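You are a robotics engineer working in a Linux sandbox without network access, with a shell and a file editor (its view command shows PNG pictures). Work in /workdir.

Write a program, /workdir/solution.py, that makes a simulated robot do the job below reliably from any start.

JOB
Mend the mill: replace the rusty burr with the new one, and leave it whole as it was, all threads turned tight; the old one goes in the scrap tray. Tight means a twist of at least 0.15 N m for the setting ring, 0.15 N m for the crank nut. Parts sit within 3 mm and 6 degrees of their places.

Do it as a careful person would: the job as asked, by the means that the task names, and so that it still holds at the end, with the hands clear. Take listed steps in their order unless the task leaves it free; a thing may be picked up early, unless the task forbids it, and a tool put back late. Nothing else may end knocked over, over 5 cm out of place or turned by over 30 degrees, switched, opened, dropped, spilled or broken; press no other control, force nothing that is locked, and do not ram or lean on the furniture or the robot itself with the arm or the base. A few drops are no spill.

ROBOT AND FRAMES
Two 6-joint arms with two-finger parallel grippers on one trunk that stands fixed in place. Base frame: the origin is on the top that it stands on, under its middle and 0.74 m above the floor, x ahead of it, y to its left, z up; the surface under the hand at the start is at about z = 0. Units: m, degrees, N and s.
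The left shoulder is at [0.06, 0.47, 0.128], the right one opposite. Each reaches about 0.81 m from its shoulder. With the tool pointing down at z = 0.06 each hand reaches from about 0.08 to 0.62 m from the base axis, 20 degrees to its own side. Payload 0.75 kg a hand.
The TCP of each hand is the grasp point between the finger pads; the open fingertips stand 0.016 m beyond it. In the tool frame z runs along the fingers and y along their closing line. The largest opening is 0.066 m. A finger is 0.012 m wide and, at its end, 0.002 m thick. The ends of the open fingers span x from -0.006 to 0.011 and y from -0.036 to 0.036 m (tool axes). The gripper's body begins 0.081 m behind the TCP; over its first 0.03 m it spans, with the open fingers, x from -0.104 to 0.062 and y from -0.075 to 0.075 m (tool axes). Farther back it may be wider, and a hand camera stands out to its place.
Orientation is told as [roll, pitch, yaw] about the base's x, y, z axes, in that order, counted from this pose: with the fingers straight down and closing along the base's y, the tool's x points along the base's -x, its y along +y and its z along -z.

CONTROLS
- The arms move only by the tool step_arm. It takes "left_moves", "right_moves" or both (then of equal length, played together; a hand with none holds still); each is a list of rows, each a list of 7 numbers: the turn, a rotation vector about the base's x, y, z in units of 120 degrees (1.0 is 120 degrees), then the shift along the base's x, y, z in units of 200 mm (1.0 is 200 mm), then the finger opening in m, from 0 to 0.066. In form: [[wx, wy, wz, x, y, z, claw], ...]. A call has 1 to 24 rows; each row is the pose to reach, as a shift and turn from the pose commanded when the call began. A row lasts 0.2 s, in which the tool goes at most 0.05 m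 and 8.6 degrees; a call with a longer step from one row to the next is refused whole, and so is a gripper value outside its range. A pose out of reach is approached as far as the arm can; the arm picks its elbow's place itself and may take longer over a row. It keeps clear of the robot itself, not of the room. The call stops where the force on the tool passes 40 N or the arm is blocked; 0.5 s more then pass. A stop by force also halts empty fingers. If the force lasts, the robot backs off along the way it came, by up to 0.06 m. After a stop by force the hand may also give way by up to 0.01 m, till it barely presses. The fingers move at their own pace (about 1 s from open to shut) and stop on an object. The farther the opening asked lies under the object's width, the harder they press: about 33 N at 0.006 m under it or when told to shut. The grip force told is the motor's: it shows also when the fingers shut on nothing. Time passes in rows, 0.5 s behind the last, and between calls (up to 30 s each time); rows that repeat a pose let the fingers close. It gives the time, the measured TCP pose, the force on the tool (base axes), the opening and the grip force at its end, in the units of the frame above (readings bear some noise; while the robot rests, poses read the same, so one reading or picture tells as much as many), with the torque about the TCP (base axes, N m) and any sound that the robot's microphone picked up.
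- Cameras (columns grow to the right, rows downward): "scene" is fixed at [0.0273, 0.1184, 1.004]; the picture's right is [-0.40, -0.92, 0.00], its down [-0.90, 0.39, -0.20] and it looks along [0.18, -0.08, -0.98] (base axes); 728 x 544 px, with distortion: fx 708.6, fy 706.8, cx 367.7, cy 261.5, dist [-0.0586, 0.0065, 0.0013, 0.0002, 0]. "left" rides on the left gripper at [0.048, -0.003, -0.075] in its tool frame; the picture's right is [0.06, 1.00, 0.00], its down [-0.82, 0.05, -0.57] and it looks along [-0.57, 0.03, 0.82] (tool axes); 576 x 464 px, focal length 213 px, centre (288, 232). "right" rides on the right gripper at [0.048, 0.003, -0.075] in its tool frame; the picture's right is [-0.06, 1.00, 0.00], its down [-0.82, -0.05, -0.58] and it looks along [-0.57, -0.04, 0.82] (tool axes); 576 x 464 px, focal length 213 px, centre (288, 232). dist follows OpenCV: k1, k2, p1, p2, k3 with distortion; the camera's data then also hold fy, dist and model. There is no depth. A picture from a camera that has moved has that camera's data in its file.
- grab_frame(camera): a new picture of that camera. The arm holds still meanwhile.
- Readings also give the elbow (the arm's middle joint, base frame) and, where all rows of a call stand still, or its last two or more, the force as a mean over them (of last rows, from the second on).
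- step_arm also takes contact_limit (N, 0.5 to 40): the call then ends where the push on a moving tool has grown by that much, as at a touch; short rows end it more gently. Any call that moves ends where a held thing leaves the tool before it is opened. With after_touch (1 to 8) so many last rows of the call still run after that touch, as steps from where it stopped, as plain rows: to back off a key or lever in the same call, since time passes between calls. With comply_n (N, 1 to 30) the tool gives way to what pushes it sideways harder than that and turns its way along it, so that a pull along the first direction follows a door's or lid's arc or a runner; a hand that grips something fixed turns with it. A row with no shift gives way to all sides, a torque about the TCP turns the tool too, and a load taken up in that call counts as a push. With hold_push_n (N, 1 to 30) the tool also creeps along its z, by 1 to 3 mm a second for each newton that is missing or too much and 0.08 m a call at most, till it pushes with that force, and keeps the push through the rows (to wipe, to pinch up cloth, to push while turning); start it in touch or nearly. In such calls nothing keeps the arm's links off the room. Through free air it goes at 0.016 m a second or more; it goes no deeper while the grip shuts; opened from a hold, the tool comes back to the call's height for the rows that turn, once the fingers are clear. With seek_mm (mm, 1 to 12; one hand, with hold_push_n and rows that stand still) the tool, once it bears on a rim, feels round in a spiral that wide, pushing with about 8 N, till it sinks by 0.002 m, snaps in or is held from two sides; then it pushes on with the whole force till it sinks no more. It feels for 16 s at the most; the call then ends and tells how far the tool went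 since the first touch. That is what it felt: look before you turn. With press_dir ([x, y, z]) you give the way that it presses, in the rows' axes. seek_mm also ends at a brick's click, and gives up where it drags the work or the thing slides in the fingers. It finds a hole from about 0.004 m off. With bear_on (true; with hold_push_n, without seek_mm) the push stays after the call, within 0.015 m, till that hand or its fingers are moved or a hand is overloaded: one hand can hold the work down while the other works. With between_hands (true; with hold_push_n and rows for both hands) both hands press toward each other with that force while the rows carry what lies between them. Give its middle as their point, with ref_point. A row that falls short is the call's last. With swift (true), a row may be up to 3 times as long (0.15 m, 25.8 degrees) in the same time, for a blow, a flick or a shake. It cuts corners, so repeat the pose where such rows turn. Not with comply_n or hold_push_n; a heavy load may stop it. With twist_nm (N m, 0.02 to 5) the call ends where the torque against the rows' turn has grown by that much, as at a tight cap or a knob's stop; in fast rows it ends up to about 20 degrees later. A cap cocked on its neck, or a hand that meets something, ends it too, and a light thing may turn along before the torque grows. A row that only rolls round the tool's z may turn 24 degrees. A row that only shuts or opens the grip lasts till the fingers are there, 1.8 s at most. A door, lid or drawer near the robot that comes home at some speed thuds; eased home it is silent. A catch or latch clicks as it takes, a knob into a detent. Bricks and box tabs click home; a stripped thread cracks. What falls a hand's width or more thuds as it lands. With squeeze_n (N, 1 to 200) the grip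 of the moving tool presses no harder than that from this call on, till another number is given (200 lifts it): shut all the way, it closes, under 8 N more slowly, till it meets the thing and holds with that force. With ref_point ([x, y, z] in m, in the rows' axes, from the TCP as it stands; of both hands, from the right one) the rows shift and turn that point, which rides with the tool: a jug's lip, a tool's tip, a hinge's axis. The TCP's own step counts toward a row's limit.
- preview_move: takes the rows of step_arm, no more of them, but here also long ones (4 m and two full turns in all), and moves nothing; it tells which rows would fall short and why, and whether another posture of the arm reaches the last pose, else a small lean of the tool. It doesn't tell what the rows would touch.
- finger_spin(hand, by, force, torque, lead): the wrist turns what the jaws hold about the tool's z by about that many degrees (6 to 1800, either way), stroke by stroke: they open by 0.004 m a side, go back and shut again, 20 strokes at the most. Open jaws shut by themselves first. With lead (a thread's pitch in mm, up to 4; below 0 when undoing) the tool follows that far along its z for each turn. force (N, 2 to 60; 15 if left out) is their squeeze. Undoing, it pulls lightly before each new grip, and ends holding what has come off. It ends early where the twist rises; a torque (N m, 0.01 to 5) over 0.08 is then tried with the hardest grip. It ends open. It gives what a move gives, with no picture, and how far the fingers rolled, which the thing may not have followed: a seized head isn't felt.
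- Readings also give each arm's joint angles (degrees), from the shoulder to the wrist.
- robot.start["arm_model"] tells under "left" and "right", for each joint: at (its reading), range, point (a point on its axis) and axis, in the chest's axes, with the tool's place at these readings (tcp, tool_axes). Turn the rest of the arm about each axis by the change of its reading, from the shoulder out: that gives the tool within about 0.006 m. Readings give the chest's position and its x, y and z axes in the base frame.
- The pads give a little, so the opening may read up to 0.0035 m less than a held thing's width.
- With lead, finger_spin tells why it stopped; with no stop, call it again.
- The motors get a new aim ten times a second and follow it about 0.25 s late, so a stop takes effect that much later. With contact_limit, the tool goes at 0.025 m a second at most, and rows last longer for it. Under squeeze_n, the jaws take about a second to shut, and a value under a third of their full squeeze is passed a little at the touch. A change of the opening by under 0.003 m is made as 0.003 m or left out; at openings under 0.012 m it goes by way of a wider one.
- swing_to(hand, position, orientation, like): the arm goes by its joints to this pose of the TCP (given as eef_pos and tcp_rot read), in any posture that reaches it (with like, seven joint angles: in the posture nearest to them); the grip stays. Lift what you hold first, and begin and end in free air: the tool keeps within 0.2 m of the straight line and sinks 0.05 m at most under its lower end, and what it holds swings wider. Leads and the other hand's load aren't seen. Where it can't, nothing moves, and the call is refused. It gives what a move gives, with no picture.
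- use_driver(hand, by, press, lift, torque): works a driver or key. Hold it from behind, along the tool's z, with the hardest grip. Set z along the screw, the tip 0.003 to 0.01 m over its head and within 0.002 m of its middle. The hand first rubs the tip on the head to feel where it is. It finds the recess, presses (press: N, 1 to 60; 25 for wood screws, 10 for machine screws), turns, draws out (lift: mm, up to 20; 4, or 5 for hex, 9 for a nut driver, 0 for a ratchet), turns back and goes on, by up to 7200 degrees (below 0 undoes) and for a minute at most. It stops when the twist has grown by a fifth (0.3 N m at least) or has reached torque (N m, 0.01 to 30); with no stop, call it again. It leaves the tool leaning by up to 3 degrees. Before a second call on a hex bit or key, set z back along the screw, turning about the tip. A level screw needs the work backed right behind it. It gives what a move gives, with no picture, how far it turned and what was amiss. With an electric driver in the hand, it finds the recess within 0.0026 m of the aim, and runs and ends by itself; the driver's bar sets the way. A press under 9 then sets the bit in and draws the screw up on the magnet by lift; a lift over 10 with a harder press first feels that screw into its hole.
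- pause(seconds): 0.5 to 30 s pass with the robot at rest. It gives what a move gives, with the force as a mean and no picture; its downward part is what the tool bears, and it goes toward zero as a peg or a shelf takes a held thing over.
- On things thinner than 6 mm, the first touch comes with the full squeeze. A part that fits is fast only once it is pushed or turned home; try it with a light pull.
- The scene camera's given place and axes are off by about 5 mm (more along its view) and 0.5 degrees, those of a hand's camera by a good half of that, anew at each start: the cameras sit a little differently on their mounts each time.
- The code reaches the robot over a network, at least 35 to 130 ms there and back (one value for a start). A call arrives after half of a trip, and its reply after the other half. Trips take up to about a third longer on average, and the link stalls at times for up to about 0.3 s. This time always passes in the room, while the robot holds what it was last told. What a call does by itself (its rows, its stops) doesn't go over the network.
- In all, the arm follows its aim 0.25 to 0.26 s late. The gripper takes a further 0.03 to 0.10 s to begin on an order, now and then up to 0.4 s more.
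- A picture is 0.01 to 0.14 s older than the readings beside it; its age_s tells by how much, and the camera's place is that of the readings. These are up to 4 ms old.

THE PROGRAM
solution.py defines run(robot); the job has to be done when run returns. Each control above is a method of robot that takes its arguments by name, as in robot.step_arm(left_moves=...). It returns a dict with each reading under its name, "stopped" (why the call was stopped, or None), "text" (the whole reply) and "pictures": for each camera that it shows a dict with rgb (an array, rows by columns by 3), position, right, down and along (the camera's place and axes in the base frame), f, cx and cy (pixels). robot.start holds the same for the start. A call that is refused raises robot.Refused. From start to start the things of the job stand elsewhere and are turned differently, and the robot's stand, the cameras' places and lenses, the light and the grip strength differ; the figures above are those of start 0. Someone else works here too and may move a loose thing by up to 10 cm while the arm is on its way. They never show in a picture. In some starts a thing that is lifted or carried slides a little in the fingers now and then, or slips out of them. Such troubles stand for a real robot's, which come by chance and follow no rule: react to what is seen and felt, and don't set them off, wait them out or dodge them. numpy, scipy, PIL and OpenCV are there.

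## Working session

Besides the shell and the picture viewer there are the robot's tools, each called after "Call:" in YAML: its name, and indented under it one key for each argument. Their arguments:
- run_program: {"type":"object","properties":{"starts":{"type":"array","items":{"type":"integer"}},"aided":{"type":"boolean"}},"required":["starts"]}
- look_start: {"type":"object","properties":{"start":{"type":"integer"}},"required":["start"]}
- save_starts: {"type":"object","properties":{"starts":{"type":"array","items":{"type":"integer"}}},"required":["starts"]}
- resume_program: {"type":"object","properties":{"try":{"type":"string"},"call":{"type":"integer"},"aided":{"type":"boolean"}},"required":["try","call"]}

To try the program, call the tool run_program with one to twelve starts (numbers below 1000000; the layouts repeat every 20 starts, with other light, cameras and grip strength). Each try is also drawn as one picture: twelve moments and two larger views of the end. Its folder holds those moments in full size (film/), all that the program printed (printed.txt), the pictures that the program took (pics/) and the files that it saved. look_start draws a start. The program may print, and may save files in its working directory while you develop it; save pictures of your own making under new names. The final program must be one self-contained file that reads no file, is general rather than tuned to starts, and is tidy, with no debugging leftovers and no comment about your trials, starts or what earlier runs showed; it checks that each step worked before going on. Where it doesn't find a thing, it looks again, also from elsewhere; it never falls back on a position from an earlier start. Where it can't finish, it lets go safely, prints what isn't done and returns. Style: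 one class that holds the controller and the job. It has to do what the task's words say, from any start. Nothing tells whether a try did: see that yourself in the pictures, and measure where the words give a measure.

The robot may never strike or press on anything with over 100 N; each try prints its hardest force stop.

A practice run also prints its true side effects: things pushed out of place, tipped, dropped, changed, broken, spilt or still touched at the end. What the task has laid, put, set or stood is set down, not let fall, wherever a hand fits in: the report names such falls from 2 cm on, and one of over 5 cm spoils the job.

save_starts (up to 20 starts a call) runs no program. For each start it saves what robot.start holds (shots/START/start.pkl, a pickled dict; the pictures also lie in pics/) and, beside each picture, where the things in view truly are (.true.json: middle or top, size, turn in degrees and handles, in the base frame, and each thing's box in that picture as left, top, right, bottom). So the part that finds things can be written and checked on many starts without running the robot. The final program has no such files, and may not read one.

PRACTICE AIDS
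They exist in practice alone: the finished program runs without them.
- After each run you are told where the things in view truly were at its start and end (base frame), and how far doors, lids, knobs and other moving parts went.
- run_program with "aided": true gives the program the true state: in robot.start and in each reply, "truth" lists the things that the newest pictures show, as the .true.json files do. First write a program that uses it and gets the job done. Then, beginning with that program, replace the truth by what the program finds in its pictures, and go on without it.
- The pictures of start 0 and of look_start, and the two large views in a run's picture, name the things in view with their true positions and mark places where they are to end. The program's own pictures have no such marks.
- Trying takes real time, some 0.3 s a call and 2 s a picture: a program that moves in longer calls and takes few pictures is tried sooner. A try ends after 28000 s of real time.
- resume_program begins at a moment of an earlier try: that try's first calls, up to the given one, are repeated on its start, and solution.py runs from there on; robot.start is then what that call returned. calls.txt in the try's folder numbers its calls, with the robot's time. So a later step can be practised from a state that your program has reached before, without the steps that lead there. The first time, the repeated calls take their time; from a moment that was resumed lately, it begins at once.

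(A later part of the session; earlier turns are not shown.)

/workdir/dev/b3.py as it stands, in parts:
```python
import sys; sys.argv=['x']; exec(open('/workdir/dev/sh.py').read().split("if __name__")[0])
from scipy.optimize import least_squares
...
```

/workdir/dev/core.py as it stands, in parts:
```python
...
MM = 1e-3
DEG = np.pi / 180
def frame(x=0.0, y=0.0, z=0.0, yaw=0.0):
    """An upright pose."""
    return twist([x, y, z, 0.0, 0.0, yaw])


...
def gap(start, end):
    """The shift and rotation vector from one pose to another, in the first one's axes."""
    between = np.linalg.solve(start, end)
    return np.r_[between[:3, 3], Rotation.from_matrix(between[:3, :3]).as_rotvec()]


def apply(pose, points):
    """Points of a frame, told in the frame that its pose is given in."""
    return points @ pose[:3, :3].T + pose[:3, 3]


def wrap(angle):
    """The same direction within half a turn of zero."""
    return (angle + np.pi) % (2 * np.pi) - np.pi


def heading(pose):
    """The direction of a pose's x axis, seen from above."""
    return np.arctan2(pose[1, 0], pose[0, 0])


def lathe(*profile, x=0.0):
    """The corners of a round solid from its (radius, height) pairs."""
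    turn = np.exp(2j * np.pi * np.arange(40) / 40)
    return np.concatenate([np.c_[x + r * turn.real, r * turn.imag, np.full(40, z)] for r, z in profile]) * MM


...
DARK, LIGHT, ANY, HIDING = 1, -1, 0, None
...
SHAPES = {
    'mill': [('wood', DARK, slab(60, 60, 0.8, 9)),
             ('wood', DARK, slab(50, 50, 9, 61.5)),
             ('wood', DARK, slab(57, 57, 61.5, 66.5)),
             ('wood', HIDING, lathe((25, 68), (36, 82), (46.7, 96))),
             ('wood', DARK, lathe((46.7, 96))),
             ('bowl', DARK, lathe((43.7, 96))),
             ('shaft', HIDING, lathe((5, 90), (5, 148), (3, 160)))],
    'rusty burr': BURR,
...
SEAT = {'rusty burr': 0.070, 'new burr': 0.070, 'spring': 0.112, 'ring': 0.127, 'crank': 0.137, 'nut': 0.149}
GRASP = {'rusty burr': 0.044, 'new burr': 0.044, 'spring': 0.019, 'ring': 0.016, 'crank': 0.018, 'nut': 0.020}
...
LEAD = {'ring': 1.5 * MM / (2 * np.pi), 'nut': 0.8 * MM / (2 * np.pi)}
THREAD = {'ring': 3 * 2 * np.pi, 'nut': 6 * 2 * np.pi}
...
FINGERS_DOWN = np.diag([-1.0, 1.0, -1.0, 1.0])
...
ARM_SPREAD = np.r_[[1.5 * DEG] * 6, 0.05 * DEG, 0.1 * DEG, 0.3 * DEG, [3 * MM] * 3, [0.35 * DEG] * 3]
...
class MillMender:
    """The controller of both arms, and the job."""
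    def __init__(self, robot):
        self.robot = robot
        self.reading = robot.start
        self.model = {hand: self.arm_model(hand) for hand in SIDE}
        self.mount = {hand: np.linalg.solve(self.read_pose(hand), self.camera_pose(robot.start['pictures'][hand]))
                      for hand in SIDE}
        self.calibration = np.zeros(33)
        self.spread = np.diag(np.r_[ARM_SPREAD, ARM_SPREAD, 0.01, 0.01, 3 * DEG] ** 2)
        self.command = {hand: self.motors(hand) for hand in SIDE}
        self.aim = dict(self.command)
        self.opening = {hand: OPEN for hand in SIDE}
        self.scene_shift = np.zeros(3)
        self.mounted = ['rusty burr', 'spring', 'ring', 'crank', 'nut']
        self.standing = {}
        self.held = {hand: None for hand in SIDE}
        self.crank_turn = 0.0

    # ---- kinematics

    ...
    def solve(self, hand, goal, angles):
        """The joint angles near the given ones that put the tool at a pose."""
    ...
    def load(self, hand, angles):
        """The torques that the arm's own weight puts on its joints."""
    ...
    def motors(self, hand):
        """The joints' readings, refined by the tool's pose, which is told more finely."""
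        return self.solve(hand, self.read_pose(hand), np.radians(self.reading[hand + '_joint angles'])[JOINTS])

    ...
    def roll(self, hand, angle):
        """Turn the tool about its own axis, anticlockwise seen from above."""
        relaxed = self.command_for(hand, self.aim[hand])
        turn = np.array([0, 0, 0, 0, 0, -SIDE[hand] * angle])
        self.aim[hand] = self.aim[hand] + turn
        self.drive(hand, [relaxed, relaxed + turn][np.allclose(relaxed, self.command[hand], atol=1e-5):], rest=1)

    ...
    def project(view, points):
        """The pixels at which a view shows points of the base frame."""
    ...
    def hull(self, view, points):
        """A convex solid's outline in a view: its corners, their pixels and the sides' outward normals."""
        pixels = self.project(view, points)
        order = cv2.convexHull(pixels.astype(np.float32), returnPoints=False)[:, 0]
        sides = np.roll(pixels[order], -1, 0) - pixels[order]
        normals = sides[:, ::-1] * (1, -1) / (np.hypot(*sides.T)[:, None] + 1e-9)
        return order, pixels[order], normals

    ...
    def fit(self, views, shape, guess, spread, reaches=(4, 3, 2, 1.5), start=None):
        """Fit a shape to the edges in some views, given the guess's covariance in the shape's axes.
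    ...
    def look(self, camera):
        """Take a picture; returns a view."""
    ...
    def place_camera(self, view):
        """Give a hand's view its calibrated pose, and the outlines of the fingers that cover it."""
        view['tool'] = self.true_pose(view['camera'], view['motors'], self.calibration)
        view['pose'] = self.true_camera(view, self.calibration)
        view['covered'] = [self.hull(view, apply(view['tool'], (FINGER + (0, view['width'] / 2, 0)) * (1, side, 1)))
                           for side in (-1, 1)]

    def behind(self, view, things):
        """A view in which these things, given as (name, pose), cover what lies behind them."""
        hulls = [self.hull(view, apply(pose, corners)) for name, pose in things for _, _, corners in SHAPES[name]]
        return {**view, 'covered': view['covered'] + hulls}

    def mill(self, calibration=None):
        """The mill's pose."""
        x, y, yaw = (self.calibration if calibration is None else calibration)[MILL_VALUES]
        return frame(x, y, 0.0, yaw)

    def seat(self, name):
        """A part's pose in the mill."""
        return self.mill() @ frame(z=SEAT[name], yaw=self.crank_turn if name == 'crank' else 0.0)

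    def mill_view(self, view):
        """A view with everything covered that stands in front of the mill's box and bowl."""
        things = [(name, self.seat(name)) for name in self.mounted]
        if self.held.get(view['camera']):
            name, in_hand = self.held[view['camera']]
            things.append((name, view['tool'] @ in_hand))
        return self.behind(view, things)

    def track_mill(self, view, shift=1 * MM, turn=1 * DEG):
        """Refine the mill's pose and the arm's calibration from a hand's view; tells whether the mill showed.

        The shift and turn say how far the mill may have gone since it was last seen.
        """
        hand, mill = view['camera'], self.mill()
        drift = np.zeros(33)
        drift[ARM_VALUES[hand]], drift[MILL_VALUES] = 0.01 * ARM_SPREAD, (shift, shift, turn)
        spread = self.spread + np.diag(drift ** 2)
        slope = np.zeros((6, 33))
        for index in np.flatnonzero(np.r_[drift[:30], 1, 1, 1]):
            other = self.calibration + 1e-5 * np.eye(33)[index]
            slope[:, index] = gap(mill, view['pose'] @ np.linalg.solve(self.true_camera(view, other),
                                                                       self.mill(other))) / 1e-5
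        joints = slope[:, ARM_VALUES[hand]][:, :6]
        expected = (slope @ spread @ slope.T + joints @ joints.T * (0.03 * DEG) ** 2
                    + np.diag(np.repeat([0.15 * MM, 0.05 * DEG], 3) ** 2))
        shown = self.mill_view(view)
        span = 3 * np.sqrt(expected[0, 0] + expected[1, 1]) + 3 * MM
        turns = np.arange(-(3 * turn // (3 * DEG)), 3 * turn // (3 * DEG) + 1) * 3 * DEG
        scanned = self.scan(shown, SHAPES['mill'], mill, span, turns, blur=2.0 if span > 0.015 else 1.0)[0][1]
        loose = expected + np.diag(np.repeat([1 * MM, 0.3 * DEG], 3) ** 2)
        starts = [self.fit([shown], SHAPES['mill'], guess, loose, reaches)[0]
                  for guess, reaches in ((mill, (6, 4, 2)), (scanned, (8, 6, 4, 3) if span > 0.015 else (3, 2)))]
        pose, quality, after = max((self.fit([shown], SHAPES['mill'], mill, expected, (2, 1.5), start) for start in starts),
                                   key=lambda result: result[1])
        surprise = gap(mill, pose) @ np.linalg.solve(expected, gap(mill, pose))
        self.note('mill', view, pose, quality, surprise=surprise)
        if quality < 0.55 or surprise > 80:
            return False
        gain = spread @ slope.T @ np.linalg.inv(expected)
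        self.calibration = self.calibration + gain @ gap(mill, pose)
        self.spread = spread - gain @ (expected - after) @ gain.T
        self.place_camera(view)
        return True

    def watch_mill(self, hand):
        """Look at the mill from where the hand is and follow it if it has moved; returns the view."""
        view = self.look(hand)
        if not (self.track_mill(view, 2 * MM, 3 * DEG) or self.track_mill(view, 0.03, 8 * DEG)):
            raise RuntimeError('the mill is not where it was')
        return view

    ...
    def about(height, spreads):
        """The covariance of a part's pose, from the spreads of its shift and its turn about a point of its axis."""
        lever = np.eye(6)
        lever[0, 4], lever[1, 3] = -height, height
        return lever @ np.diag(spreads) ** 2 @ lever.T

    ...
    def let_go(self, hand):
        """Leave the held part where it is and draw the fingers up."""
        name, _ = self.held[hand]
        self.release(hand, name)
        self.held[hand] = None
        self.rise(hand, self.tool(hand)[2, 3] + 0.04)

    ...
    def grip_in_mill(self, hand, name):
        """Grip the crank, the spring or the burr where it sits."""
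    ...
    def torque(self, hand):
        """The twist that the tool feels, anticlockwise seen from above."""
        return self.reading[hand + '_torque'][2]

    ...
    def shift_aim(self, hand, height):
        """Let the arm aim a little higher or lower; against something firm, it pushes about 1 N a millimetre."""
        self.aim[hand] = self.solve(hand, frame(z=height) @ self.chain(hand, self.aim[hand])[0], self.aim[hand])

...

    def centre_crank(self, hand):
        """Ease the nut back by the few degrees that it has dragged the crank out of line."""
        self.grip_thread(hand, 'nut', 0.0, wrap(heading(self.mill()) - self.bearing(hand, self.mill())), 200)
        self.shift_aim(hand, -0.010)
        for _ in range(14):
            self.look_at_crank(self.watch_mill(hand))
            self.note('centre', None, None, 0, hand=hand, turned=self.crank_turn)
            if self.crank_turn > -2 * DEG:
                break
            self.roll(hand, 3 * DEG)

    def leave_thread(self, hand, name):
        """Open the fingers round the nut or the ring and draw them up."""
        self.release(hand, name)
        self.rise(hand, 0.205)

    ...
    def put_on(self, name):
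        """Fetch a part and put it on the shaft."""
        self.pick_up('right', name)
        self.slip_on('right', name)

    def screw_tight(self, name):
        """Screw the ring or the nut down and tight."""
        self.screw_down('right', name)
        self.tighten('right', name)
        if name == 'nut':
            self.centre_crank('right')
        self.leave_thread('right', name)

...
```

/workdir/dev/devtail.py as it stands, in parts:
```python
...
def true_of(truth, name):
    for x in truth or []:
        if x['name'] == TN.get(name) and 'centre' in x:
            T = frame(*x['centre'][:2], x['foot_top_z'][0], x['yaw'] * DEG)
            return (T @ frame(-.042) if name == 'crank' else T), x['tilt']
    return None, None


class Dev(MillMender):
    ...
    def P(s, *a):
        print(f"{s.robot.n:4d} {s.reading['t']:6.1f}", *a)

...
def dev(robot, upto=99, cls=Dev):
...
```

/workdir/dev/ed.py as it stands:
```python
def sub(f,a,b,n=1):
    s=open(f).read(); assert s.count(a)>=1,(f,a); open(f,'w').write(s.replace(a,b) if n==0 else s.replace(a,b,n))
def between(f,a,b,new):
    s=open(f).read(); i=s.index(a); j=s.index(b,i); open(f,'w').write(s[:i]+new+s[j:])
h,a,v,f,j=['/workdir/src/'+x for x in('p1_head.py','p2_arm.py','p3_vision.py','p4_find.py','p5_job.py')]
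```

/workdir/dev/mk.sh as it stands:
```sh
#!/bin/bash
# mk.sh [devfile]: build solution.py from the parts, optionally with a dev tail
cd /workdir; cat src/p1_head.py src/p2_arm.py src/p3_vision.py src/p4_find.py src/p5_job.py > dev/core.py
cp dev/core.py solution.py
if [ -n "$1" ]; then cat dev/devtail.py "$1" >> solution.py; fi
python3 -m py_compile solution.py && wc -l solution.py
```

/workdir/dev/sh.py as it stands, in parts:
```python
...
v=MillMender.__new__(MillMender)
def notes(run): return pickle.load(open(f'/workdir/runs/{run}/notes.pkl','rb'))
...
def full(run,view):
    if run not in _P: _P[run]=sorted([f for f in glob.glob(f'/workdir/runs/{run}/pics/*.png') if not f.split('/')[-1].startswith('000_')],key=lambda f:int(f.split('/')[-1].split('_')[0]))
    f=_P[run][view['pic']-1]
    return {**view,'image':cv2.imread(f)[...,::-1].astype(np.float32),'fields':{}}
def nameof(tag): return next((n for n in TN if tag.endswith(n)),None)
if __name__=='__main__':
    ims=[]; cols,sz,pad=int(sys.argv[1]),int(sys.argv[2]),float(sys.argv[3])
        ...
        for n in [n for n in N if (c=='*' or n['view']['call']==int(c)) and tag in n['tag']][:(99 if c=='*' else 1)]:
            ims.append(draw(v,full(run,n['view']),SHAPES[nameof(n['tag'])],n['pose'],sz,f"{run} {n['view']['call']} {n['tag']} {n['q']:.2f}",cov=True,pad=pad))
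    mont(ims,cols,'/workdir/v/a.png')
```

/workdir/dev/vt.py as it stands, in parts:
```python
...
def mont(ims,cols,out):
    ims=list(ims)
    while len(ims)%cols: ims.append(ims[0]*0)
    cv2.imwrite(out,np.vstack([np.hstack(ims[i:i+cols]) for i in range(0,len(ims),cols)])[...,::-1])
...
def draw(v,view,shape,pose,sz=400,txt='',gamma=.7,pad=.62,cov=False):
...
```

```bash
cd /workdir; head -2 runs/026_start3/log.txt; grep -A1 -E "tighten|centre|probe|screw.*turned -?[0-9]?[0-9]\.0" runs/026_start3/log.txt | grep -E "tighten|centre|probe|screw|TRUE" | sed -E 's/  +/ /g; s/tool-mill \[[^]]*\]//; s/w 0.0[0-9]+ g [0-9.]+//; s/^ *[0-9]+ [0-9.]+ //; s/F \[[^,]*,[^,]*,/Fz/' | paste - - | tail -70
```

```text
resume /workdir/runs/024_start3/ck_827.4_0.2263.pkl 827.4 [0.2265, -0.007, 0.2203] 0.20000000000000573
 616  827.4 ===== 12 screw the nut tight
screw  roll 24 Fz 6.0] Tz 0.05  turned 90.0	screw  roll 14 Fz 6.4] Tz 0.05  turned 80.0
screw  roll 4 Fz 4.8] Tz 0.02  turned 70.0	screw  roll -6 Fz 5.8] Tz 0.06  turned 60.0
screw  roll -16 Fz 3.4] Tz 0.04  turned 50.0	TRUE mill 121 nut -29 crank -3 tilt 0
screw  roll -26 Fz 3.0] Tz 0.07  turned 40.0	TRUE mill 121 nut -39 crank -3 tilt 0
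screw  roll -36 Fz 3.0] Tz 0.03  turned 30.0	TRUE mill 121 nut -49 crank -3 tilt 0
screw  roll -46 Fz 1.4] Tz 0.04  turned 20.0	TRUE mill 121 nut -59 crank -3 tilt 0
screw  roll -56 Fz -0.3] Tz 0.08  turned 10.0	TRUE mill 121 nut -69 crank -3 tilt 0
screw  roll -66 Fz 0.3] Tz 0.04  turned -0.0	TRUE mill 121 nut -79 crank -3 tilt 0
screw  roll -76 Fz 0.7] Tz 0.07  turned -10.0	TRUE mill 121 nut -89 crank -3 tilt 0
screw  roll -86 Fz 7.2] Tz 0.1  turned -20.0	TRUE mill 121 nut -99 crank -3 tilt 0
screw  roll -96 Fz 6.5] Tz 0.22  turned -30.0	TRUE mill 121 nut -108 crank -4 tilt 0
tighten  roll 58 Fz 13.8] Tz 0.24 	TRUE mill 121 nut -111 crank -5 tilt 0
tighten  roll 54 Fz 13.0] Tz 0.24 	TRUE mill 121 nut -114 crank -6 tilt 0
tighten  roll 50 Fz 10.2] Tz 0.31 	TRUE mill 121 nut -118 crank -6 tilt 0
tighten  roll 46 Fz 7.0] Tz 0.32 	TRUE mill 121 nut -122 crank -7 tilt 0
centre  roll 52 Fz 1.0] Tz -0.04  turned -7.0	TRUE mill 121 nut -122 crank -7 tilt 0
centre  roll 55 Fz 8.0] Tz -0.29  turned -5.4	TRUE mill 121 nut -121 crank -7 tilt 0
centre  roll 58 Fz 7.4] Tz -0.27  turned -4.3	TRUE mill 121 nut -119 crank -4 tilt 0
centre  roll 61 Fz 7.2] Tz -0.24  turned -0.8	TRUE mill 121 nut -115 crank -1 tilt 0
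probe  roll -1 Fz 8.5] Tz 0.25 	TRUE mill 121 nut -116 crank -2 tilt 0
probe  roll -4 Fz 12.6] Tz 0.28 	TRUE mill 121 nut -118 crank -3 tilt 0
probe  roll -7 Fz 8.8] Tz 0.25 	TRUE mill 121 nut -119 crank -4 tilt 0
probe  roll -10 Fz 9.8] Tz 0.23 	TRUE mill 121 nut -119 crank -5 tilt 0
probe  roll -13 Fz 8.7] Tz 0.34 	TRUE mill 121 nut -121 crank -6 tilt 0
probe  roll -16 Fz 8.5] Tz 0.34 	TRUE mill 121 nut -122 crank -7 tilt 0
probe  roll -19 Fz 8.3] Tz 0.4 	TRUE mill 121 nut -125 crank -8 tilt 0
probe  roll -22 Fz 10.4] Tz 0.42 	TRUE mill 121 nut -126 crank -9 tilt 0
probe  roll -25 Fz 8.7] Tz 0.4 	TRUE mill 121 nut -128 crank -10 tilt 0
probe  roll -28 Fz 9.6] Tz 0.44 	TRUE mill 121 nut -130 crank -11 tilt 0
probe  roll -31 Fz 10.1] Tz 0.51 	TRUE mill 121 nut -132 crank -11 tilt 0
probe  roll -34 Fz 9.5] Tz 0.39 	TRUE mill 121 nut -134 crank -12 tilt 0
probe  roll -37 Fz 6.7] Tz 0.34 	TRUE mill 121 nut -134 crank -13 tilt 0
probe  roll -40 Fz 9.1] Tz 0.36 	TRUE mill 121 nut -135 crank -13 tilt 0
probe  roll 5 Fz 11.9] Tz -0.3 	TRUE mill 121 nut -134 crank -12 tilt 0
probe  roll 8 Fz 11.3] Tz -0.27 	TRUE mill 121 nut -134 crank -12 tilt 0
probe  roll 11 Fz 6.1] Tz -0.24 	TRUE mill 121 nut -133 crank -11 tilt 0
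probe  roll 14 Fz 5.3] Tz -0.26 	TRUE mill 121 nut -132 crank -11 tilt 0
probe  roll 17 Fz 8.7] Tz -0.22 	TRUE mill 121 nut -131 crank -10 tilt 0
probe  roll 20 Fz 3.4] Tz -0.23 	TRUE mill 121 nut -131 crank -10 tilt 0
probe  roll 23 Fz 4.6] Tz -0.31 	TRUE mill 121 nut -130 crank -9 tilt 0
probe  roll 26 Fz 7.8] Tz -0.36 	TRUE mill 121 nut -129 crank -8 tilt 0
probe  roll 29 Fz 3.9] Tz -0.38 	TRUE mill 121 nut -127 crank -7 tilt 0
probe  roll 32 Fz 8.4] Tz -0.34 	TRUE mill 121 nut -124 crank -4 tilt 0
probe  roll 35 Fz 7.2] Tz -0.29 	TRUE mill 121 nut -121 crank -1 tilt 0
probe  roll 38 Fz 12.2] Tz -0.26 	TRUE mill 121 nut -118 crank 2 tilt 0
probe  roll 41 Fz 3.5] Tz -0.22 	TRUE mill 121 nut -115 crank 5 tilt 0
probe  roll 44 Fz 7.2] Tz -0.21 	TRUE mill 121 nut -112 crank 8 tilt 0
probe  roll 47 Fz 10.4] Tz -0.26 	TRUE mill 121 nut -109 crank 11 tilt 0
probe  roll 50 Fz 12.2] Tz -0.25 	TRUE mill 121 nut -106 crank 14 tilt 0
probe  roll 53 Fz 10.9] Tz -0.31 	TRUE mill 121 nut -103 crank 16 tilt 0
probe  roll 56 Fz 12.7] Tz -0.24 	TRUE mill 121 nut -100 crank 19 tilt 0
probe  roll 59 Fz 6.9] Tz -0.31 	TRUE mill 121 nut -97 crank 22 tilt 0
probe  roll 62 Fz 9.1] Tz -0.31 	TRUE mill 121 nut -94 crank 25 tilt 0
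probe  roll 65 Fz 11.7] Tz -0.32 	TRUE mill 121 nut -92 crank 27 tilt 0
probe  roll 68 Fz 9.4] Tz -0.32 	TRUE mill 121 nut -88 crank 30 tilt 0
probe  roll 71 Fz 11.9] Tz -0.32 	TRUE mill 121 nut -86 crank 33 tilt 0
probe  roll 74 Fz 8.6] Tz -0.3 	TRUE mill 121 nut -83 crank 36 tilt 0
```

```bash
cd /workdir; ls runs/026_start3/pics | tail -4; cat > dev/b4.py <<'E'
import sys; sys.argv=['x']; exec(open('/workdir/dev/sh.py').read().split("if __name__")[0])
for run in ('024_start0','024_start3'):
    last=None
    for n in notes(run):
        T=n['view']['truth']; m=true_of(T,'mill')[0]
        if m is None or n['view']['call']<500: continue
        r=tuple(None if true_of(T,k)[0] is None else round(wrap(heading(true_of(T,k)[0])-heading(m))/DEG) for k in ('ring','crank','nut'))
        if r!=last: print(run,n['view']['call'],r,end='; ')
        last=r
    print()
ims=[]
def crop(run,n,P,half):
    V=full(run,n['view']); x=v.project(V,P[None])[0]; r=half*213/np.linalg.norm(P-V['pose'][:3,3]); S=400; k=S/2/r
    M=np.array([[k,0,S/2-k*x[0]],[0,k,S/2-k*x[1]]]); im=cv2.warpAffine((255*(V['image']/255.)**.6).astype(np.uint8),M,(S,S),flags=cv2.INTER_CUBIC)
    cv2.putText(im,f"{run} {n['view']['call']}",(3,14),0,.5,(0,255,255)); ims.append(im)
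run='024_start0'; N=notes(run)
for n in N:
    if n['tag']=='mill' and n['view']['call'] in range(194,260): crop(run,n,n['pose'][:3,3]+[0,0,.148],.018)
ims=ims[:4]
for n in N:
    if n['tag']=='mill' and n['view']['call'] in range(277,345) and n['view']['call'] not in range(309,313): crop(run,n,n['pose'][:3,3]+[0,0,.142],.024)
ims=ims[:10]
for n in N:
    if n['tag'] in('inspect crank',): crop(run,n,n['pose'][:3,3]+[0,0,.01],.016)
mont(ims[:12],4,'/workdir/v/a.png')
E
python3 dev/b4.py
```

```text
943_right.json
943_right.png
945_right.json
945_right.png
024_start0 504 (-3, -30, -109); 024_start0 514 (43, -30, -109); 024_start0 538 (-99, -30, -109); 024_start0 554 (-106, -30, -109); 024_start0 567 (-106, -31, -109); 024_start0 570 (-106, 0, -109); 024_start0 606 (-106, 0, -60); 024_start0 637 (-106, 0, -19); 024_start0 654 (-106, 0, 22); 024_start0 667 (-106, 0, 64); 024_start0 683 (-106, 0, 107); 024_start0 697 (-106, -1, 150); 024_start0 711 (-106, -2, -167); 024_start0 738 (-106, -3, -64); 024_start0 756 (-110, -7, -85); 024_start0 765 (-109, -7, -85); 024_start0 767 (-109, -6, -84); 024_start0 769 (-108, -5, -83); 024_start0 771 (-107, -4, -82); 024_start0 773 (-107, -4, -81); 024_start0 775 (-106, -3, -81); 024_start0 777 (-106, -2, -80); 024_start0 779 (-104, 0, -77); 024_start0 787 (-103, 1, -77); 
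024_start3 516 (-67, -100, -123); 024_start3 536 (-73, -100, -123); 024_start3 550 (-73, -99, -123); 024_start3 553 (-73, 0, -123); 024_start3 606 (-73, 0, -82); 024_start3 637 (-73, 0, -43); 024_start3 654 (-73, 0, -4); 024_start3 667 (-73, 0, 34); 024_start3 681 (-73, 0, 72); 024_start3 697 (-73, -2, 111); 024_start3 712 (-73, -3, 150); 024_start3 738 (-73, -4, -98); 024_start3 760 (-77, -9, -121); 024_start3 771 (-77, -8, -120); 024_start3 773 (-76, -7, -118); 024_start3 775 (-75, -6, -114); 024_start3 777 (-74, -5, -111); 024_start3 779 (-73, -4, -108); 024_start3 781 (-73, -3, -105); 024_start3 783 (-72, -2, -102); 
```

View /workdir/v/a.png

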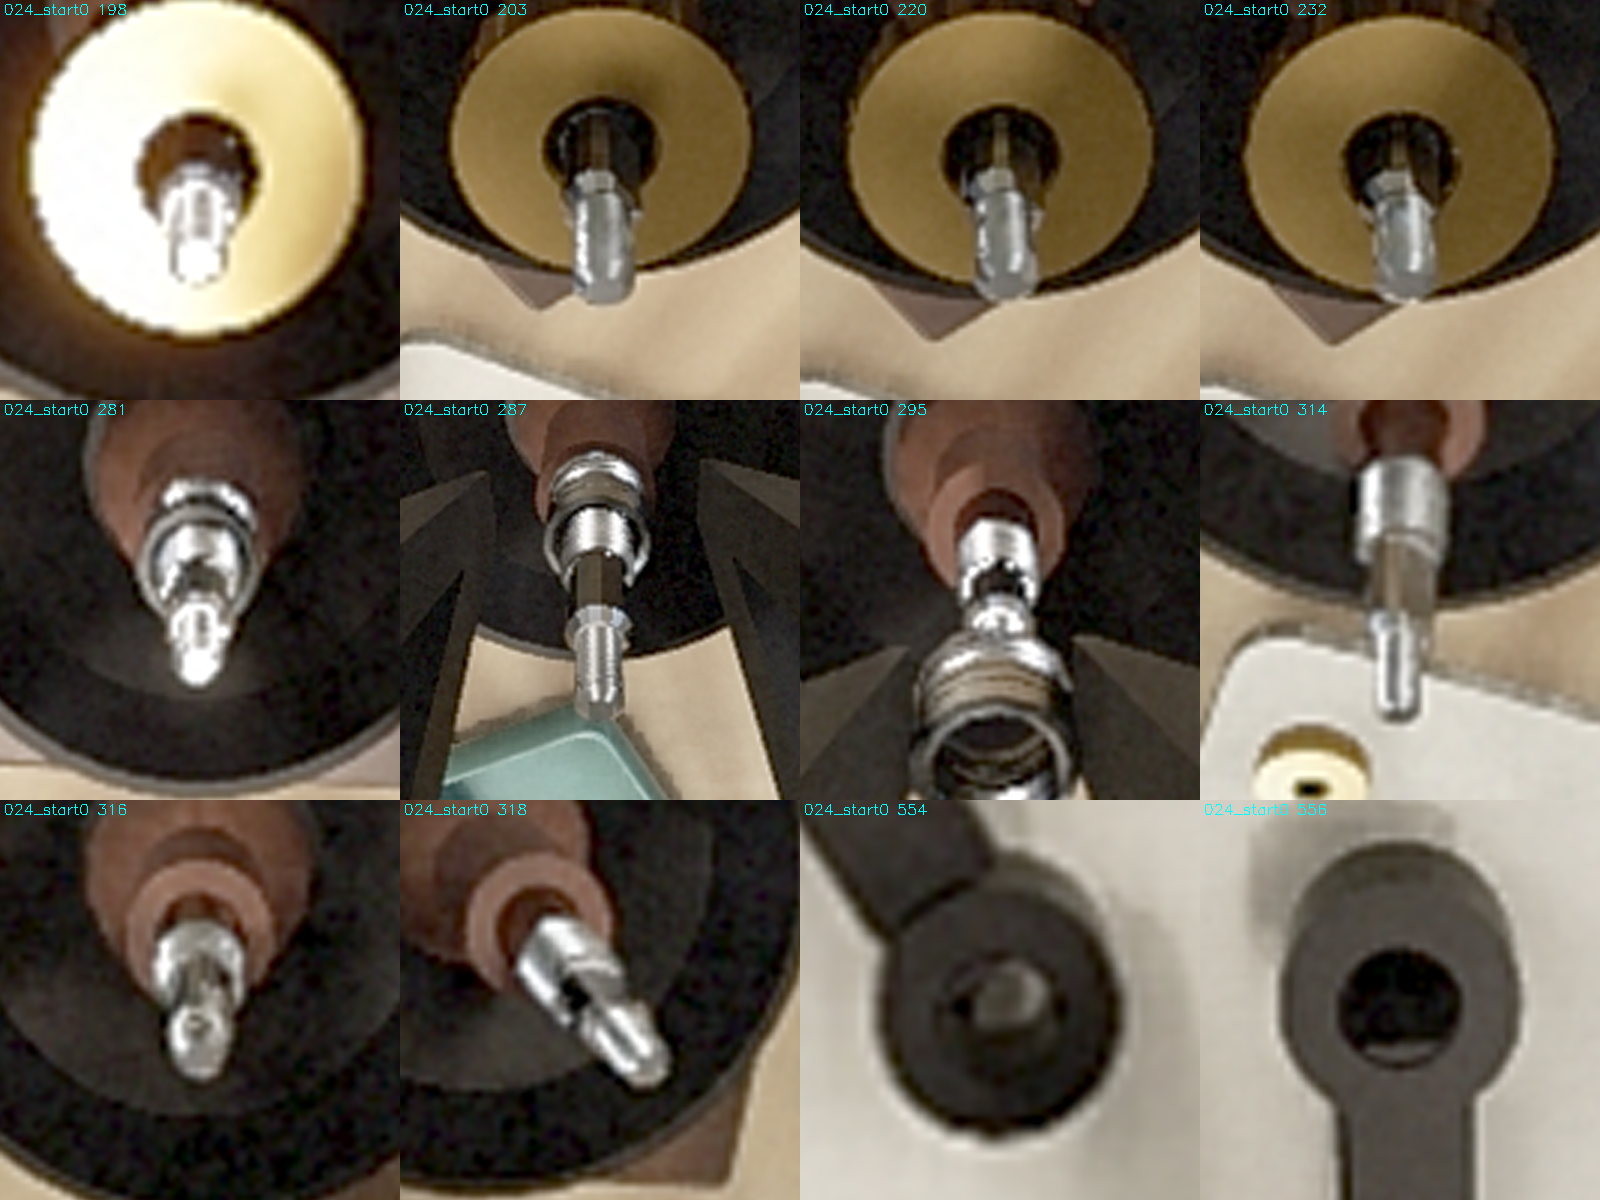

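```bash
cd /workdir; python3 - <<'E'
exec(open('/workdir/dev/ed.py').read())
between(j,"    def centre_crank(","    def leave_thread(","")
sub(j,"""        if name == 'nut':
            self.centre_crank('right')
""","")
E
cat > dev/t4.py <<'E'


class D2(Dev):
    def note(s, tag, view, pose, q, **k):
        Dev.note(s, tag, view, pose, q, **k)
        if tag in ('tighten', 'probe') or tag == 'screw' and k['turned'] < 10 * DEG:
            s.look('right'); T = s.robot.truth; m = true_of(T, 'mill')[0]
            rel = lambda n: None if true_of(T, n)[0] is None else round(wrap(heading(true_of(T, n)[0]) - heading(m)) / DEG)
            s.P('     TRUE mill', round(heading(m) / DEG), 'nut', rel('nut'), 'crank', rel('crank'), 'ring', rel('ring'), 'tilt', true_of(T, 'crank')[1])


def run(robot):
    m = dev(robot, 11, D2); h = 'right'
    m.grip_in_mill(h, 'crank'); m.aim[h] = m.motors(h); m.shift_aim(h, -0.006); at = 0
    for way, n in ((1, 12), (-1, 24)):
        for i in range(n):
            m.roll(h, way * 3 * DEG); at += way * 3; m.note('probe', None, None, 0, hand=h)
            if m.torque(h) * -way > 0.18: break
    m.roll(h, (6 - at) * DEG); m.note('probe', None, None, 0, hand=h)
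    m.mounted.append('crank'); m.let_go(h); m.note('probe', None, None, 0, hand=h)
    m.put_on('nut'); m.screw_tight('nut'); m.note('probe', None, None, 0, hand=h)
E
dev/mk.sh dev/t4.py; grep "CHECKPOINT after 10" runs/024_start3/log.txt
```

```text
1324 solution.py
 586  782.9 CHECKPOINT after 10
```

Call:
resume_program:
  try: "024_start3"
  call: 586
  aided: true

```text
start 3: the program ran to its end; ended at 1058 s after 261 calls; force stops 0; side effects: none; picture: runs/027_start3/film.png
truly, at the start (base frame, m): spice mill box middle [0.224, -0.005, 0.08], turned 118.0 degrees; new burr middle [0.115, -0.154, 0.021], turned -96.0 degrees; mill spring middle [0.224, -0.005, 0.12], turned 118.0 degrees; mill crank middle [0.204, 0.032, 0.157], turned 118.0 degrees; setting ring middle [0.224, -0.005, 0.132], turned 118.0 degrees; crank nut middle [0.224, -0.005, 0.161], turned 118.0 degrees; rusty burr middle [0.224, -0.005, 0.091], turned 118.0 degrees; scrap tray top [0.151, 0.165, 0.004], turned 95.0 degrees; scrap tray middle [0.151, 0.165, 0.012], turned 95.0 degrees; mill parts board middle [0.262, -0.241, 0.009], turned 88.0 degrees
truly, at the end (base frame, m): spice mill box middle [0.223, -0.005, 0.08], turned 119.0 degrees; new burr middle [0.224, -0.005, 0.091], turned -105.0 degrees; mill spring middle [0.224, -0.006, 0.12], turned 111.0 degrees; mill crank middle [0.206, 0.033, 0.157], turned 114.0 degrees; setting ring middle [0.223, -0.005, 0.132], turned 43.0 degrees; crank nut middle [0.223, -0.005, 0.161], turned 1.0 degrees; rusty burr middle [0.152, 0.168, 0.025], turned 118.0 degrees; scrap tray top [0.151, 0.165, 0.004], turned 95.0 degrees; scrap tray middle [0.151, 0.165, 0.012], turned 95.0 degrees; mill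 parts board middle [0.263, -0.24, 0.009], turned 88.0 degrees
```

```bash
cd /workdir; head -1 runs/027_start3/log.txt; grep -B1 -E "TRUE" runs/027_start3/log.txt | grep -v "^--" | sed -E 's/  +/ /g; s/tool-mill \[[^]]*\]//; s/w 0.0[0-9]+ g [0-9.]+//; s/^ *[0-9]+ [0-9.]+ //; s/F \[[^,]*,[^,]*,/Fz/' | paste - - | tail -70; tail -3 runs/027_start3/log.txt
```

```text
resume /workdir/runs/024_start3/ck_782.9_0.2260.pkl 782.9 [0.2263, -0.0075, 0.1971] 0.2999999999999947
probe  roll 54 Fz 0.3] Tz -0.03 	TRUE mill 119 nut -123 crank 2 ring -73 tilt 6
probe  roll 57 Fz 4.4] Tz -0.04 	TRUE mill 119 nut -123 crank 5 ring -73 tilt 6
probe  roll 60 Fz 3.6] Tz -0.08 	TRUE mill 119 nut -123 crank 7 ring -73 tilt 6
probe  roll 63 Fz 2.5] Tz -0.02 	TRUE mill 119 nut -123 crank 10 ring -73 tilt 5
probe  roll 66 Fz 3.5] Tz -0.02 	TRUE mill 119 nut -123 crank 13 ring -73 tilt 4
probe  roll 69 Fz 0.9] Tz -0.02 	TRUE mill 119 nut -123 crank 15 ring -73 tilt 3
probe  roll 72 Fz 1.1] Tz -0.02 	TRUE mill 119 nut -123 crank 18 ring -73 tilt 3
probe  roll 75 Fz 0.7] Tz -0.03 	TRUE mill 119 nut -123 crank 20 ring -73 tilt 2
probe  roll 78 Fz 2.6] Tz -0.05 	TRUE mill 119 nut -123 crank 23 ring -73 tilt 2
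probe  roll 81 Fz 6.1] Tz -0.04 	TRUE mill 119 nut -123 crank 26 ring -73 tilt 1
probe  roll 84 Fz 4.6] Tz -0.05 	TRUE mill 119 nut -123 crank 28 ring -73 tilt 1
probe  roll 87 Fz 1.0] Tz -0.03 	TRUE mill 119 nut -123 crank 32 ring -73 tilt 1
probe  roll 84 Fz 0.0] Tz 0.01 	TRUE mill 119 nut -123 crank 29 ring -73 tilt 1
probe  roll 81 Fz 0.4] Tz 0.02 	TRUE mill 119 nut -123 crank 26 ring -73 tilt 1
probe  roll 78 Fz -0.3] Tz 0.05 	TRUE mill 119 nut -123 crank 23 ring -73 tilt 1
probe  roll 75 Fz 0.1] Tz 0.02 	TRUE mill 119 nut -123 crank 20 ring -73 tilt 1
probe  roll 72 Fz 0.3] Tz 0.02 	TRUE mill 119 nut -123 crank 17 ring -73 tilt 1
probe  roll 69 Fz 0.0] Tz 0.0 	TRUE mill 119 nut -123 crank 14 ring -73 tilt 1
probe  roll 66 Fz 0.9] Tz 0.02 	TRUE mill 119 nut -123 crank 11 ring -73 tilt 1
probe  roll 63 Fz 0.8] Tz -0.02 	TRUE mill 119 nut -123 crank 8 ring -73 tilt 1
probe  roll 60 Fz 0.4] Tz -0.03 	TRUE mill 119 nut -123 crank 5 ring -73 tilt 1
probe  roll 57 Fz 1.6] Tz 0.01 	TRUE mill 119 nut -123 crank 2 ring -73 tilt 1
probe  roll 54 Fz -0.8] Tz 0.01 	TRUE mill 119 nut -123 crank -1 ring -73 tilt 1
probe  roll 51 Fz -0.2] Tz 0.02 	TRUE mill 119 nut -123 crank -4 ring -73 tilt 0
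probe  roll 48 Fz 0.0] Tz 0.03 	TRUE mill 119 nut -123 crank -7 ring -73 tilt 0
probe  roll 45 Fz 1.6] Tz 0.0 	TRUE mill 119 nut -123 crank -10 ring -73 tilt 0
probe  roll 42 Fz 0.9] Tz 0.01 	TRUE mill 119 nut -123 crank -13 ring -73 tilt 0
probe  roll 39 Fz -0.1] Tz 0.0 	TRUE mill 119 nut -123 crank -16 ring -73 tilt 0
probe  roll 36 Fz 2.1] Tz 0.03 	TRUE mill 119 nut -123 crank -19 ring -73 tilt 0
probe  roll 33 Fz 0.8] Tz 0.06 	TRUE mill 119 nut -123 crank -22 ring -73 tilt 0
probe  roll 30 Fz 1.3] Tz 0.16 	TRUE mill 119 nut -123 crank -24 ring -73 tilt 0
probe  roll 27 Fz 0.9] Tz 0.12 	TRUE mill 119 nut -123 crank -24 ring -73 tilt 0
probe  roll 24 Fz -0.4] Tz 0.17 	TRUE mill 119 nut -123 crank -24 ring -73 tilt 0
probe  roll 21 Fz 0.7] Tz 0.11 	TRUE mill 119 nut -123 crank -24 ring -73 tilt 0
probe  roll 18 Fz 0.2] Tz 0.08 	TRUE mill 119 nut -123 crank -24 ring -73 tilt 0
probe  roll 15 Fz 1.7] Tz 0.04 	TRUE mill 119 nut -123 crank -24 ring -73 tilt 0
probe  roll 57 Fz 1.3] Tz -0.05 	TRUE mill 119 nut -123 crank 17 ring -73 tilt 0
probe  roll 56 Fz -3.1] Tz 0.0 	TRUE mill 119 nut -123 crank 16 ring -73 tilt 1
screw  roll -56 Fz 9.1] Tz 0.04  turned 10.0	TRUE mill 119 nut -69 crank 0 ring -73 tilt 0
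screw  roll -66 Fz 0.0] Tz 0.04  turned -0.0	TRUE mill 119 nut -79 crank 0 ring -73 tilt 0
screw  roll -76 Fz 3.3] Tz 0.07  turned -10.0	TRUE mill 119 nut -89 crank 0 ring -73 tilt 0
screw  roll -86 Fz 3.1] Tz 0.15  turned -20.0	TRUE mill 119 nut -98 crank -1 ring -73 tilt 0
tighten  roll 58 Fz 9.5] Tz 0.13 	TRUE mill 119 nut -101 crank -1 ring -73 tilt 0
tighten  roll 54 Fz 10.4] Tz 0.17 	TRUE mill 119 nut -105 crank -2 ring -73 tilt 0
tighten  roll 50 Fz 7.4] Tz 0.22 	TRUE mill 119 nut -108 crank -2 ring -74 tilt 0
tighten  roll 46 Fz 6.4] Tz 0.26 	TRUE mill 119 nut -111 crank -3 ring -75 tilt 0
tighten  roll 42 Fz 10.0] Tz 0.2 	TRUE mill 119 nut -113 crank -4 ring -75 tilt 0
tighten  roll 38 Fz 8.3] Tz 0.31 	TRUE mill 119 nut -116 crank -4 ring -76 tilt 0
tighten  roll 34 Fz 8.6] Tz 0.32 	TRUE mill 119 nut -118 crank -5 ring -76 tilt 0
probe  roll 36 Fz -2.6] Tz -0.03 	TRUE mill 119 nut -118 crank -5 ring -76 tilt 0
 843 1054.7      TRUE mill 119 nut -118 crank -5 ring -76 tilt 0
 846 1058.0 probe tool-mill [ -0.4   1.4 205.1] roll 36 F [-2.1, -6.0, -2.6] Tz -0.03 w 0.0389 g 0.0
 847 1058.0      TRUE mill 119 nut -118 crank -5 ring -76 tilt 0
```

```bash
cd /workdir; python3 - <<'E'
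exec(open('/workdir/dev/ed.py').read())
sub(h,"""             ('shaft', HIDING, lathe((5, 90), (5, 148), (3, 160)))],""","""             ('shaft', HIDING, lathe((5, 90), (5, 137), (4, 149)))],
    'tip': [('steel', ANY, lathe((2.5, 150), (2.5, 158.8), (1.5, 160)))],""")
sub(h,"        self.crank_turn = 0.0\n","        self.crank_turn = 0.0\n        self.unscrewed = {name: 0.0 for name in THREAD}\n")
between(f,"    def behind(","    def mill(",'''    def behind(self, view, things):
        """A view in which these things, given as (name, pose), cover what lies behind them."""
        hulls = [self.hull(view, apply(pose, corners)) for name, pose in things for _, _, corners in SHAPES[name]]
        return {**view, 'covered': view['covered'] + hulls}

''')
between(f,"    def seat(","    def track_mill(",'''    def seat(self, name):
        """A part's pose in the mill."""
        risen = LEAD[name] * np.clip(self.unscrewed[name], 0.0, THREAD[name]) if name in THREAD else 0.0
        return self.mill() @ frame(z=SEAT[name] + risen, yaw=self.crank_turn if name == 'crank' else 0.0)

    def mill_shape(self):
        """The mill with its parts; of these, only the threaded ones sit truly enough to be fitted."""
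        shape = list(SHAPES['mill'])
        for name in self.mounted:
            place = np.linalg.solve(self.mill(), self.seat(name))
            shape += [(name + colour, contrast if name in THREAD and colour != 'bore' else HIDING, apply(place, corners))
                      for colour, contrast, corners in SHAPES[name]]
        return shape if 'nut' in self.mounted else shape + SHAPES['tip']

    def mill_view(self, view):
        """A hand's view in which the held part covers what lies behind it."""
        held = self.held[view['camera']]
        return self.behind(view, [(held[0], view['tool'] @ held[1])] if held else [])

''')
sub(f,"        shown = self.mill_view(view)\n","        shown, shape = self.mill_view(view), self.mill_shape()\n")
s=open(f).read(); i=s.index("    def track_mill("); k=s.index("    def watch_mill(")
open(f,'w').write(s[:i]+s[i:k].replace("SHAPES['mill']","shape")+s[k:])
E
dev/mk.sh; cat > dev/b5.py <<'E'
import sys; A=sys.argv[1:]; sys.argv=['x']; exec(open('/workdir/dev/sh.py').read().split("if __name__")[0])
import re
def state(run,idx):
    for f in glob.glob(f'/workdir/runs/{run}/ck_*.pkl'):
        i,n,s=pickle.load(open(f,'rb'))
        if i==idx: return n,s
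class R(MillMender):
    def note(s,tag,view,pose,q,**k): s.last=(q,k.get('surprise'),pose)
def replay(run,plain=False,ims=None):
    N=notes(run); m=R.__new__(R); m.__dict__.update(state(run,1)[1]); m.unscrewed={'nut':0.,'ring':0.}
    if plain: m.mill_shape=lambda:[(a,b if i<7 else None,c) for i,(a,b,c) in enumerate(MillMender.mill_shape(m))]
    first=[n for n in N if n['tag']=='mill' and n['view']['camera']=='right'][0]
    m.calibration=first['cal'].copy(); m.spread=np.diag(np.r_[ARM_SPREAD,ARM_SPREAD,.01,.01,3*DEG]**2); out=[]; k=0; last=None
    for n in N:
        V=n['view']
        if V['camera']!='right': continue
        T=V['truth']; M=true_of(T,'mill')[0]
        if n['tag']=='mill':
            if V['call']==last: continue
            last=V['call']; V=full(run,V); m.place_camera(V); k+=1
            m.mounted=[]; m.held={'right':None,'left':None}
            for p in ('rusty burr','new burr','spring','ring','crank','nut'):
                P=true_of(T,p)[0]
                if P is None or np.hypot(*(P-M)[:2,3])>.01: continue
                if P[2,3]<SEAT[p]+.008:
                    m.mounted.append(p)
                    if p in THREAD: m.unscrewed[p]=(P[2,3]-SEAT[p])/LEAD[p]
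                    if p=='crank': m.crank_turn=wrap(heading(P)-heading(M))
                else: m.held['right']=(p,np.linalg.solve(V['tool'],frame(*(m.mill()-M)[:3,3])@P))
            ok=m.track_mill(V,*((0,0) if k<=8 else (2*MM,3*DEG))); out.append(m.last[:2]); gauge=(m.mill()-M)[:3,3]
            if ims is not None and k in (1,2,5,8,9,12,19,22,24,26,28,34): ims.append(draw(m,m.mill_view(V),m.mill_shape(),m.mill(),400,f'{k} {m.last[0]:.2f}',pad=.55))
            if k==8: print(' cal',np.round(m.calibration[15:21]/DEG,2),m.calibration[24:27]*1e3,np.round(m.calibration[27:30]/DEG,2).tolist())
        elif n['tag'].startswith('held') and V['call']==last:
            V=full(run,V); name=nameof(n['tag']); m.place_camera(V); P=true_of(T,name)[0]; P=frame(*(P[:3,3]+gauge),heading(P) if name=='crank' else heading(V['tool']@FINGERS_DOWN))
            sp=m.about(GRASP[name],[2*MM,2*MM,2*MM,1*DEG,1*DEG,2*DEG]); Q,q,_=m.fit([V],SHAPES[name],P,sp,(3,2,1.5,1.5))
            print(f"  {V['call']} {name:9s} q{q:.2f}",gap(P,Q)*U,end=';')
    o=np.array(out); print('\n q',np.percentile(o[:,0],[0,10,50]).round(2).tolist(),'S',np.percentile(o[:,1],[50,90,100]))
if __name__=='__main__':
  for run in A:
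    for plain in (True,False):
        print(run,'plain' if plain else 'parts'); ims=[] if not plain else None; replay(run,plain,ims)
  mont(ims,4,'/workdir/v/a.png')
E
time python3 dev/b5.py 024_start10 024_start3 024_start0 | sed 's/;/\n/g' | sed -E 's/  +/ /g'
```

```text
1197 solution.py
024_start10 plain
 cal [ 0.3 -0.9 0.7 -0.7 -1.0 3.4] [ 0.3 1.6 3.0] [0.19, -0.39, -0.06]
 159 nut q0.41 [-1.1 -0.9 3.9 -0.2 -0.5 -0.1]
 192 crank q0.45 [-1.3 -0.1 1.5 -0.4 -0.2 0.1]
 285 ring q0.55 [ 0.2 0.9 4.0 0.4 0.7 -0.3]
 316 spring q0.61 [ 3.1 0.3 -3.2 0.1 -0.8 0.1]
 395 new burr q0.71 [ 0.2 0.2 0.4 0.4 0.0 -0.1]
 437 spring q0.69 [ 2.7 -0.4 -3.6 -1.0 -0.5 0.1]
 482 ring q0.72 [ 0.7 -0.2 1.3 0.9 -0.2 0.1]
 617 crank q0.61 [ 2.5 -0.1 -1.7 1.2 -0.4 0.5]
 631 crank q0.74 [ 1.7 0.2 -0.4 0.5 1.1 0.0]
 636 crank q0.58 [ 0.7 -0.2 -0.7 0.3 -0.2 -0.4]
 677 nut q0.72 [ 1.0 0.2 1.1 0.7 -0.8 0.0]

 q [0.65, 0.72, 0.85] S [ 1.9 6.6 27.1]
024_start10 partsTraceback (most recent call last):
  File "<stdin>", line 4, in <module>
  File "<string>", line 2, in sub
AssertionError: ('/workdir/src/p1_head.py', '        self.crank_turn = 0.0\n')
Traceback (most recent call last):
  File "/workdir/dev/b5.py", line 41, in <module>
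    print(run,'plain' if plain else 'parts'); ims=[] if not plain else None; replay(run,plain,ims)
                                                                             ~~~~~~^^^^^^^^^^^^^^^
  File "/workdir/dev/b5.py", line 31, in replay
    if ims is not None and k in (1,2,5,8,9,12,19,22,24,26,28,34): ims.append(draw(m,m.mill_view(V),m.mill_shape(),m.mill(),400,f'{k} {m.last[0]:.2f}',pad=.55))
                                                                                                   ^^^^^^^^^^^^
AttributeError: 'R' object has no attribute 'mill_shape'

real	0m8.110s
user	0m7.826s
sys	0m0.327s
```

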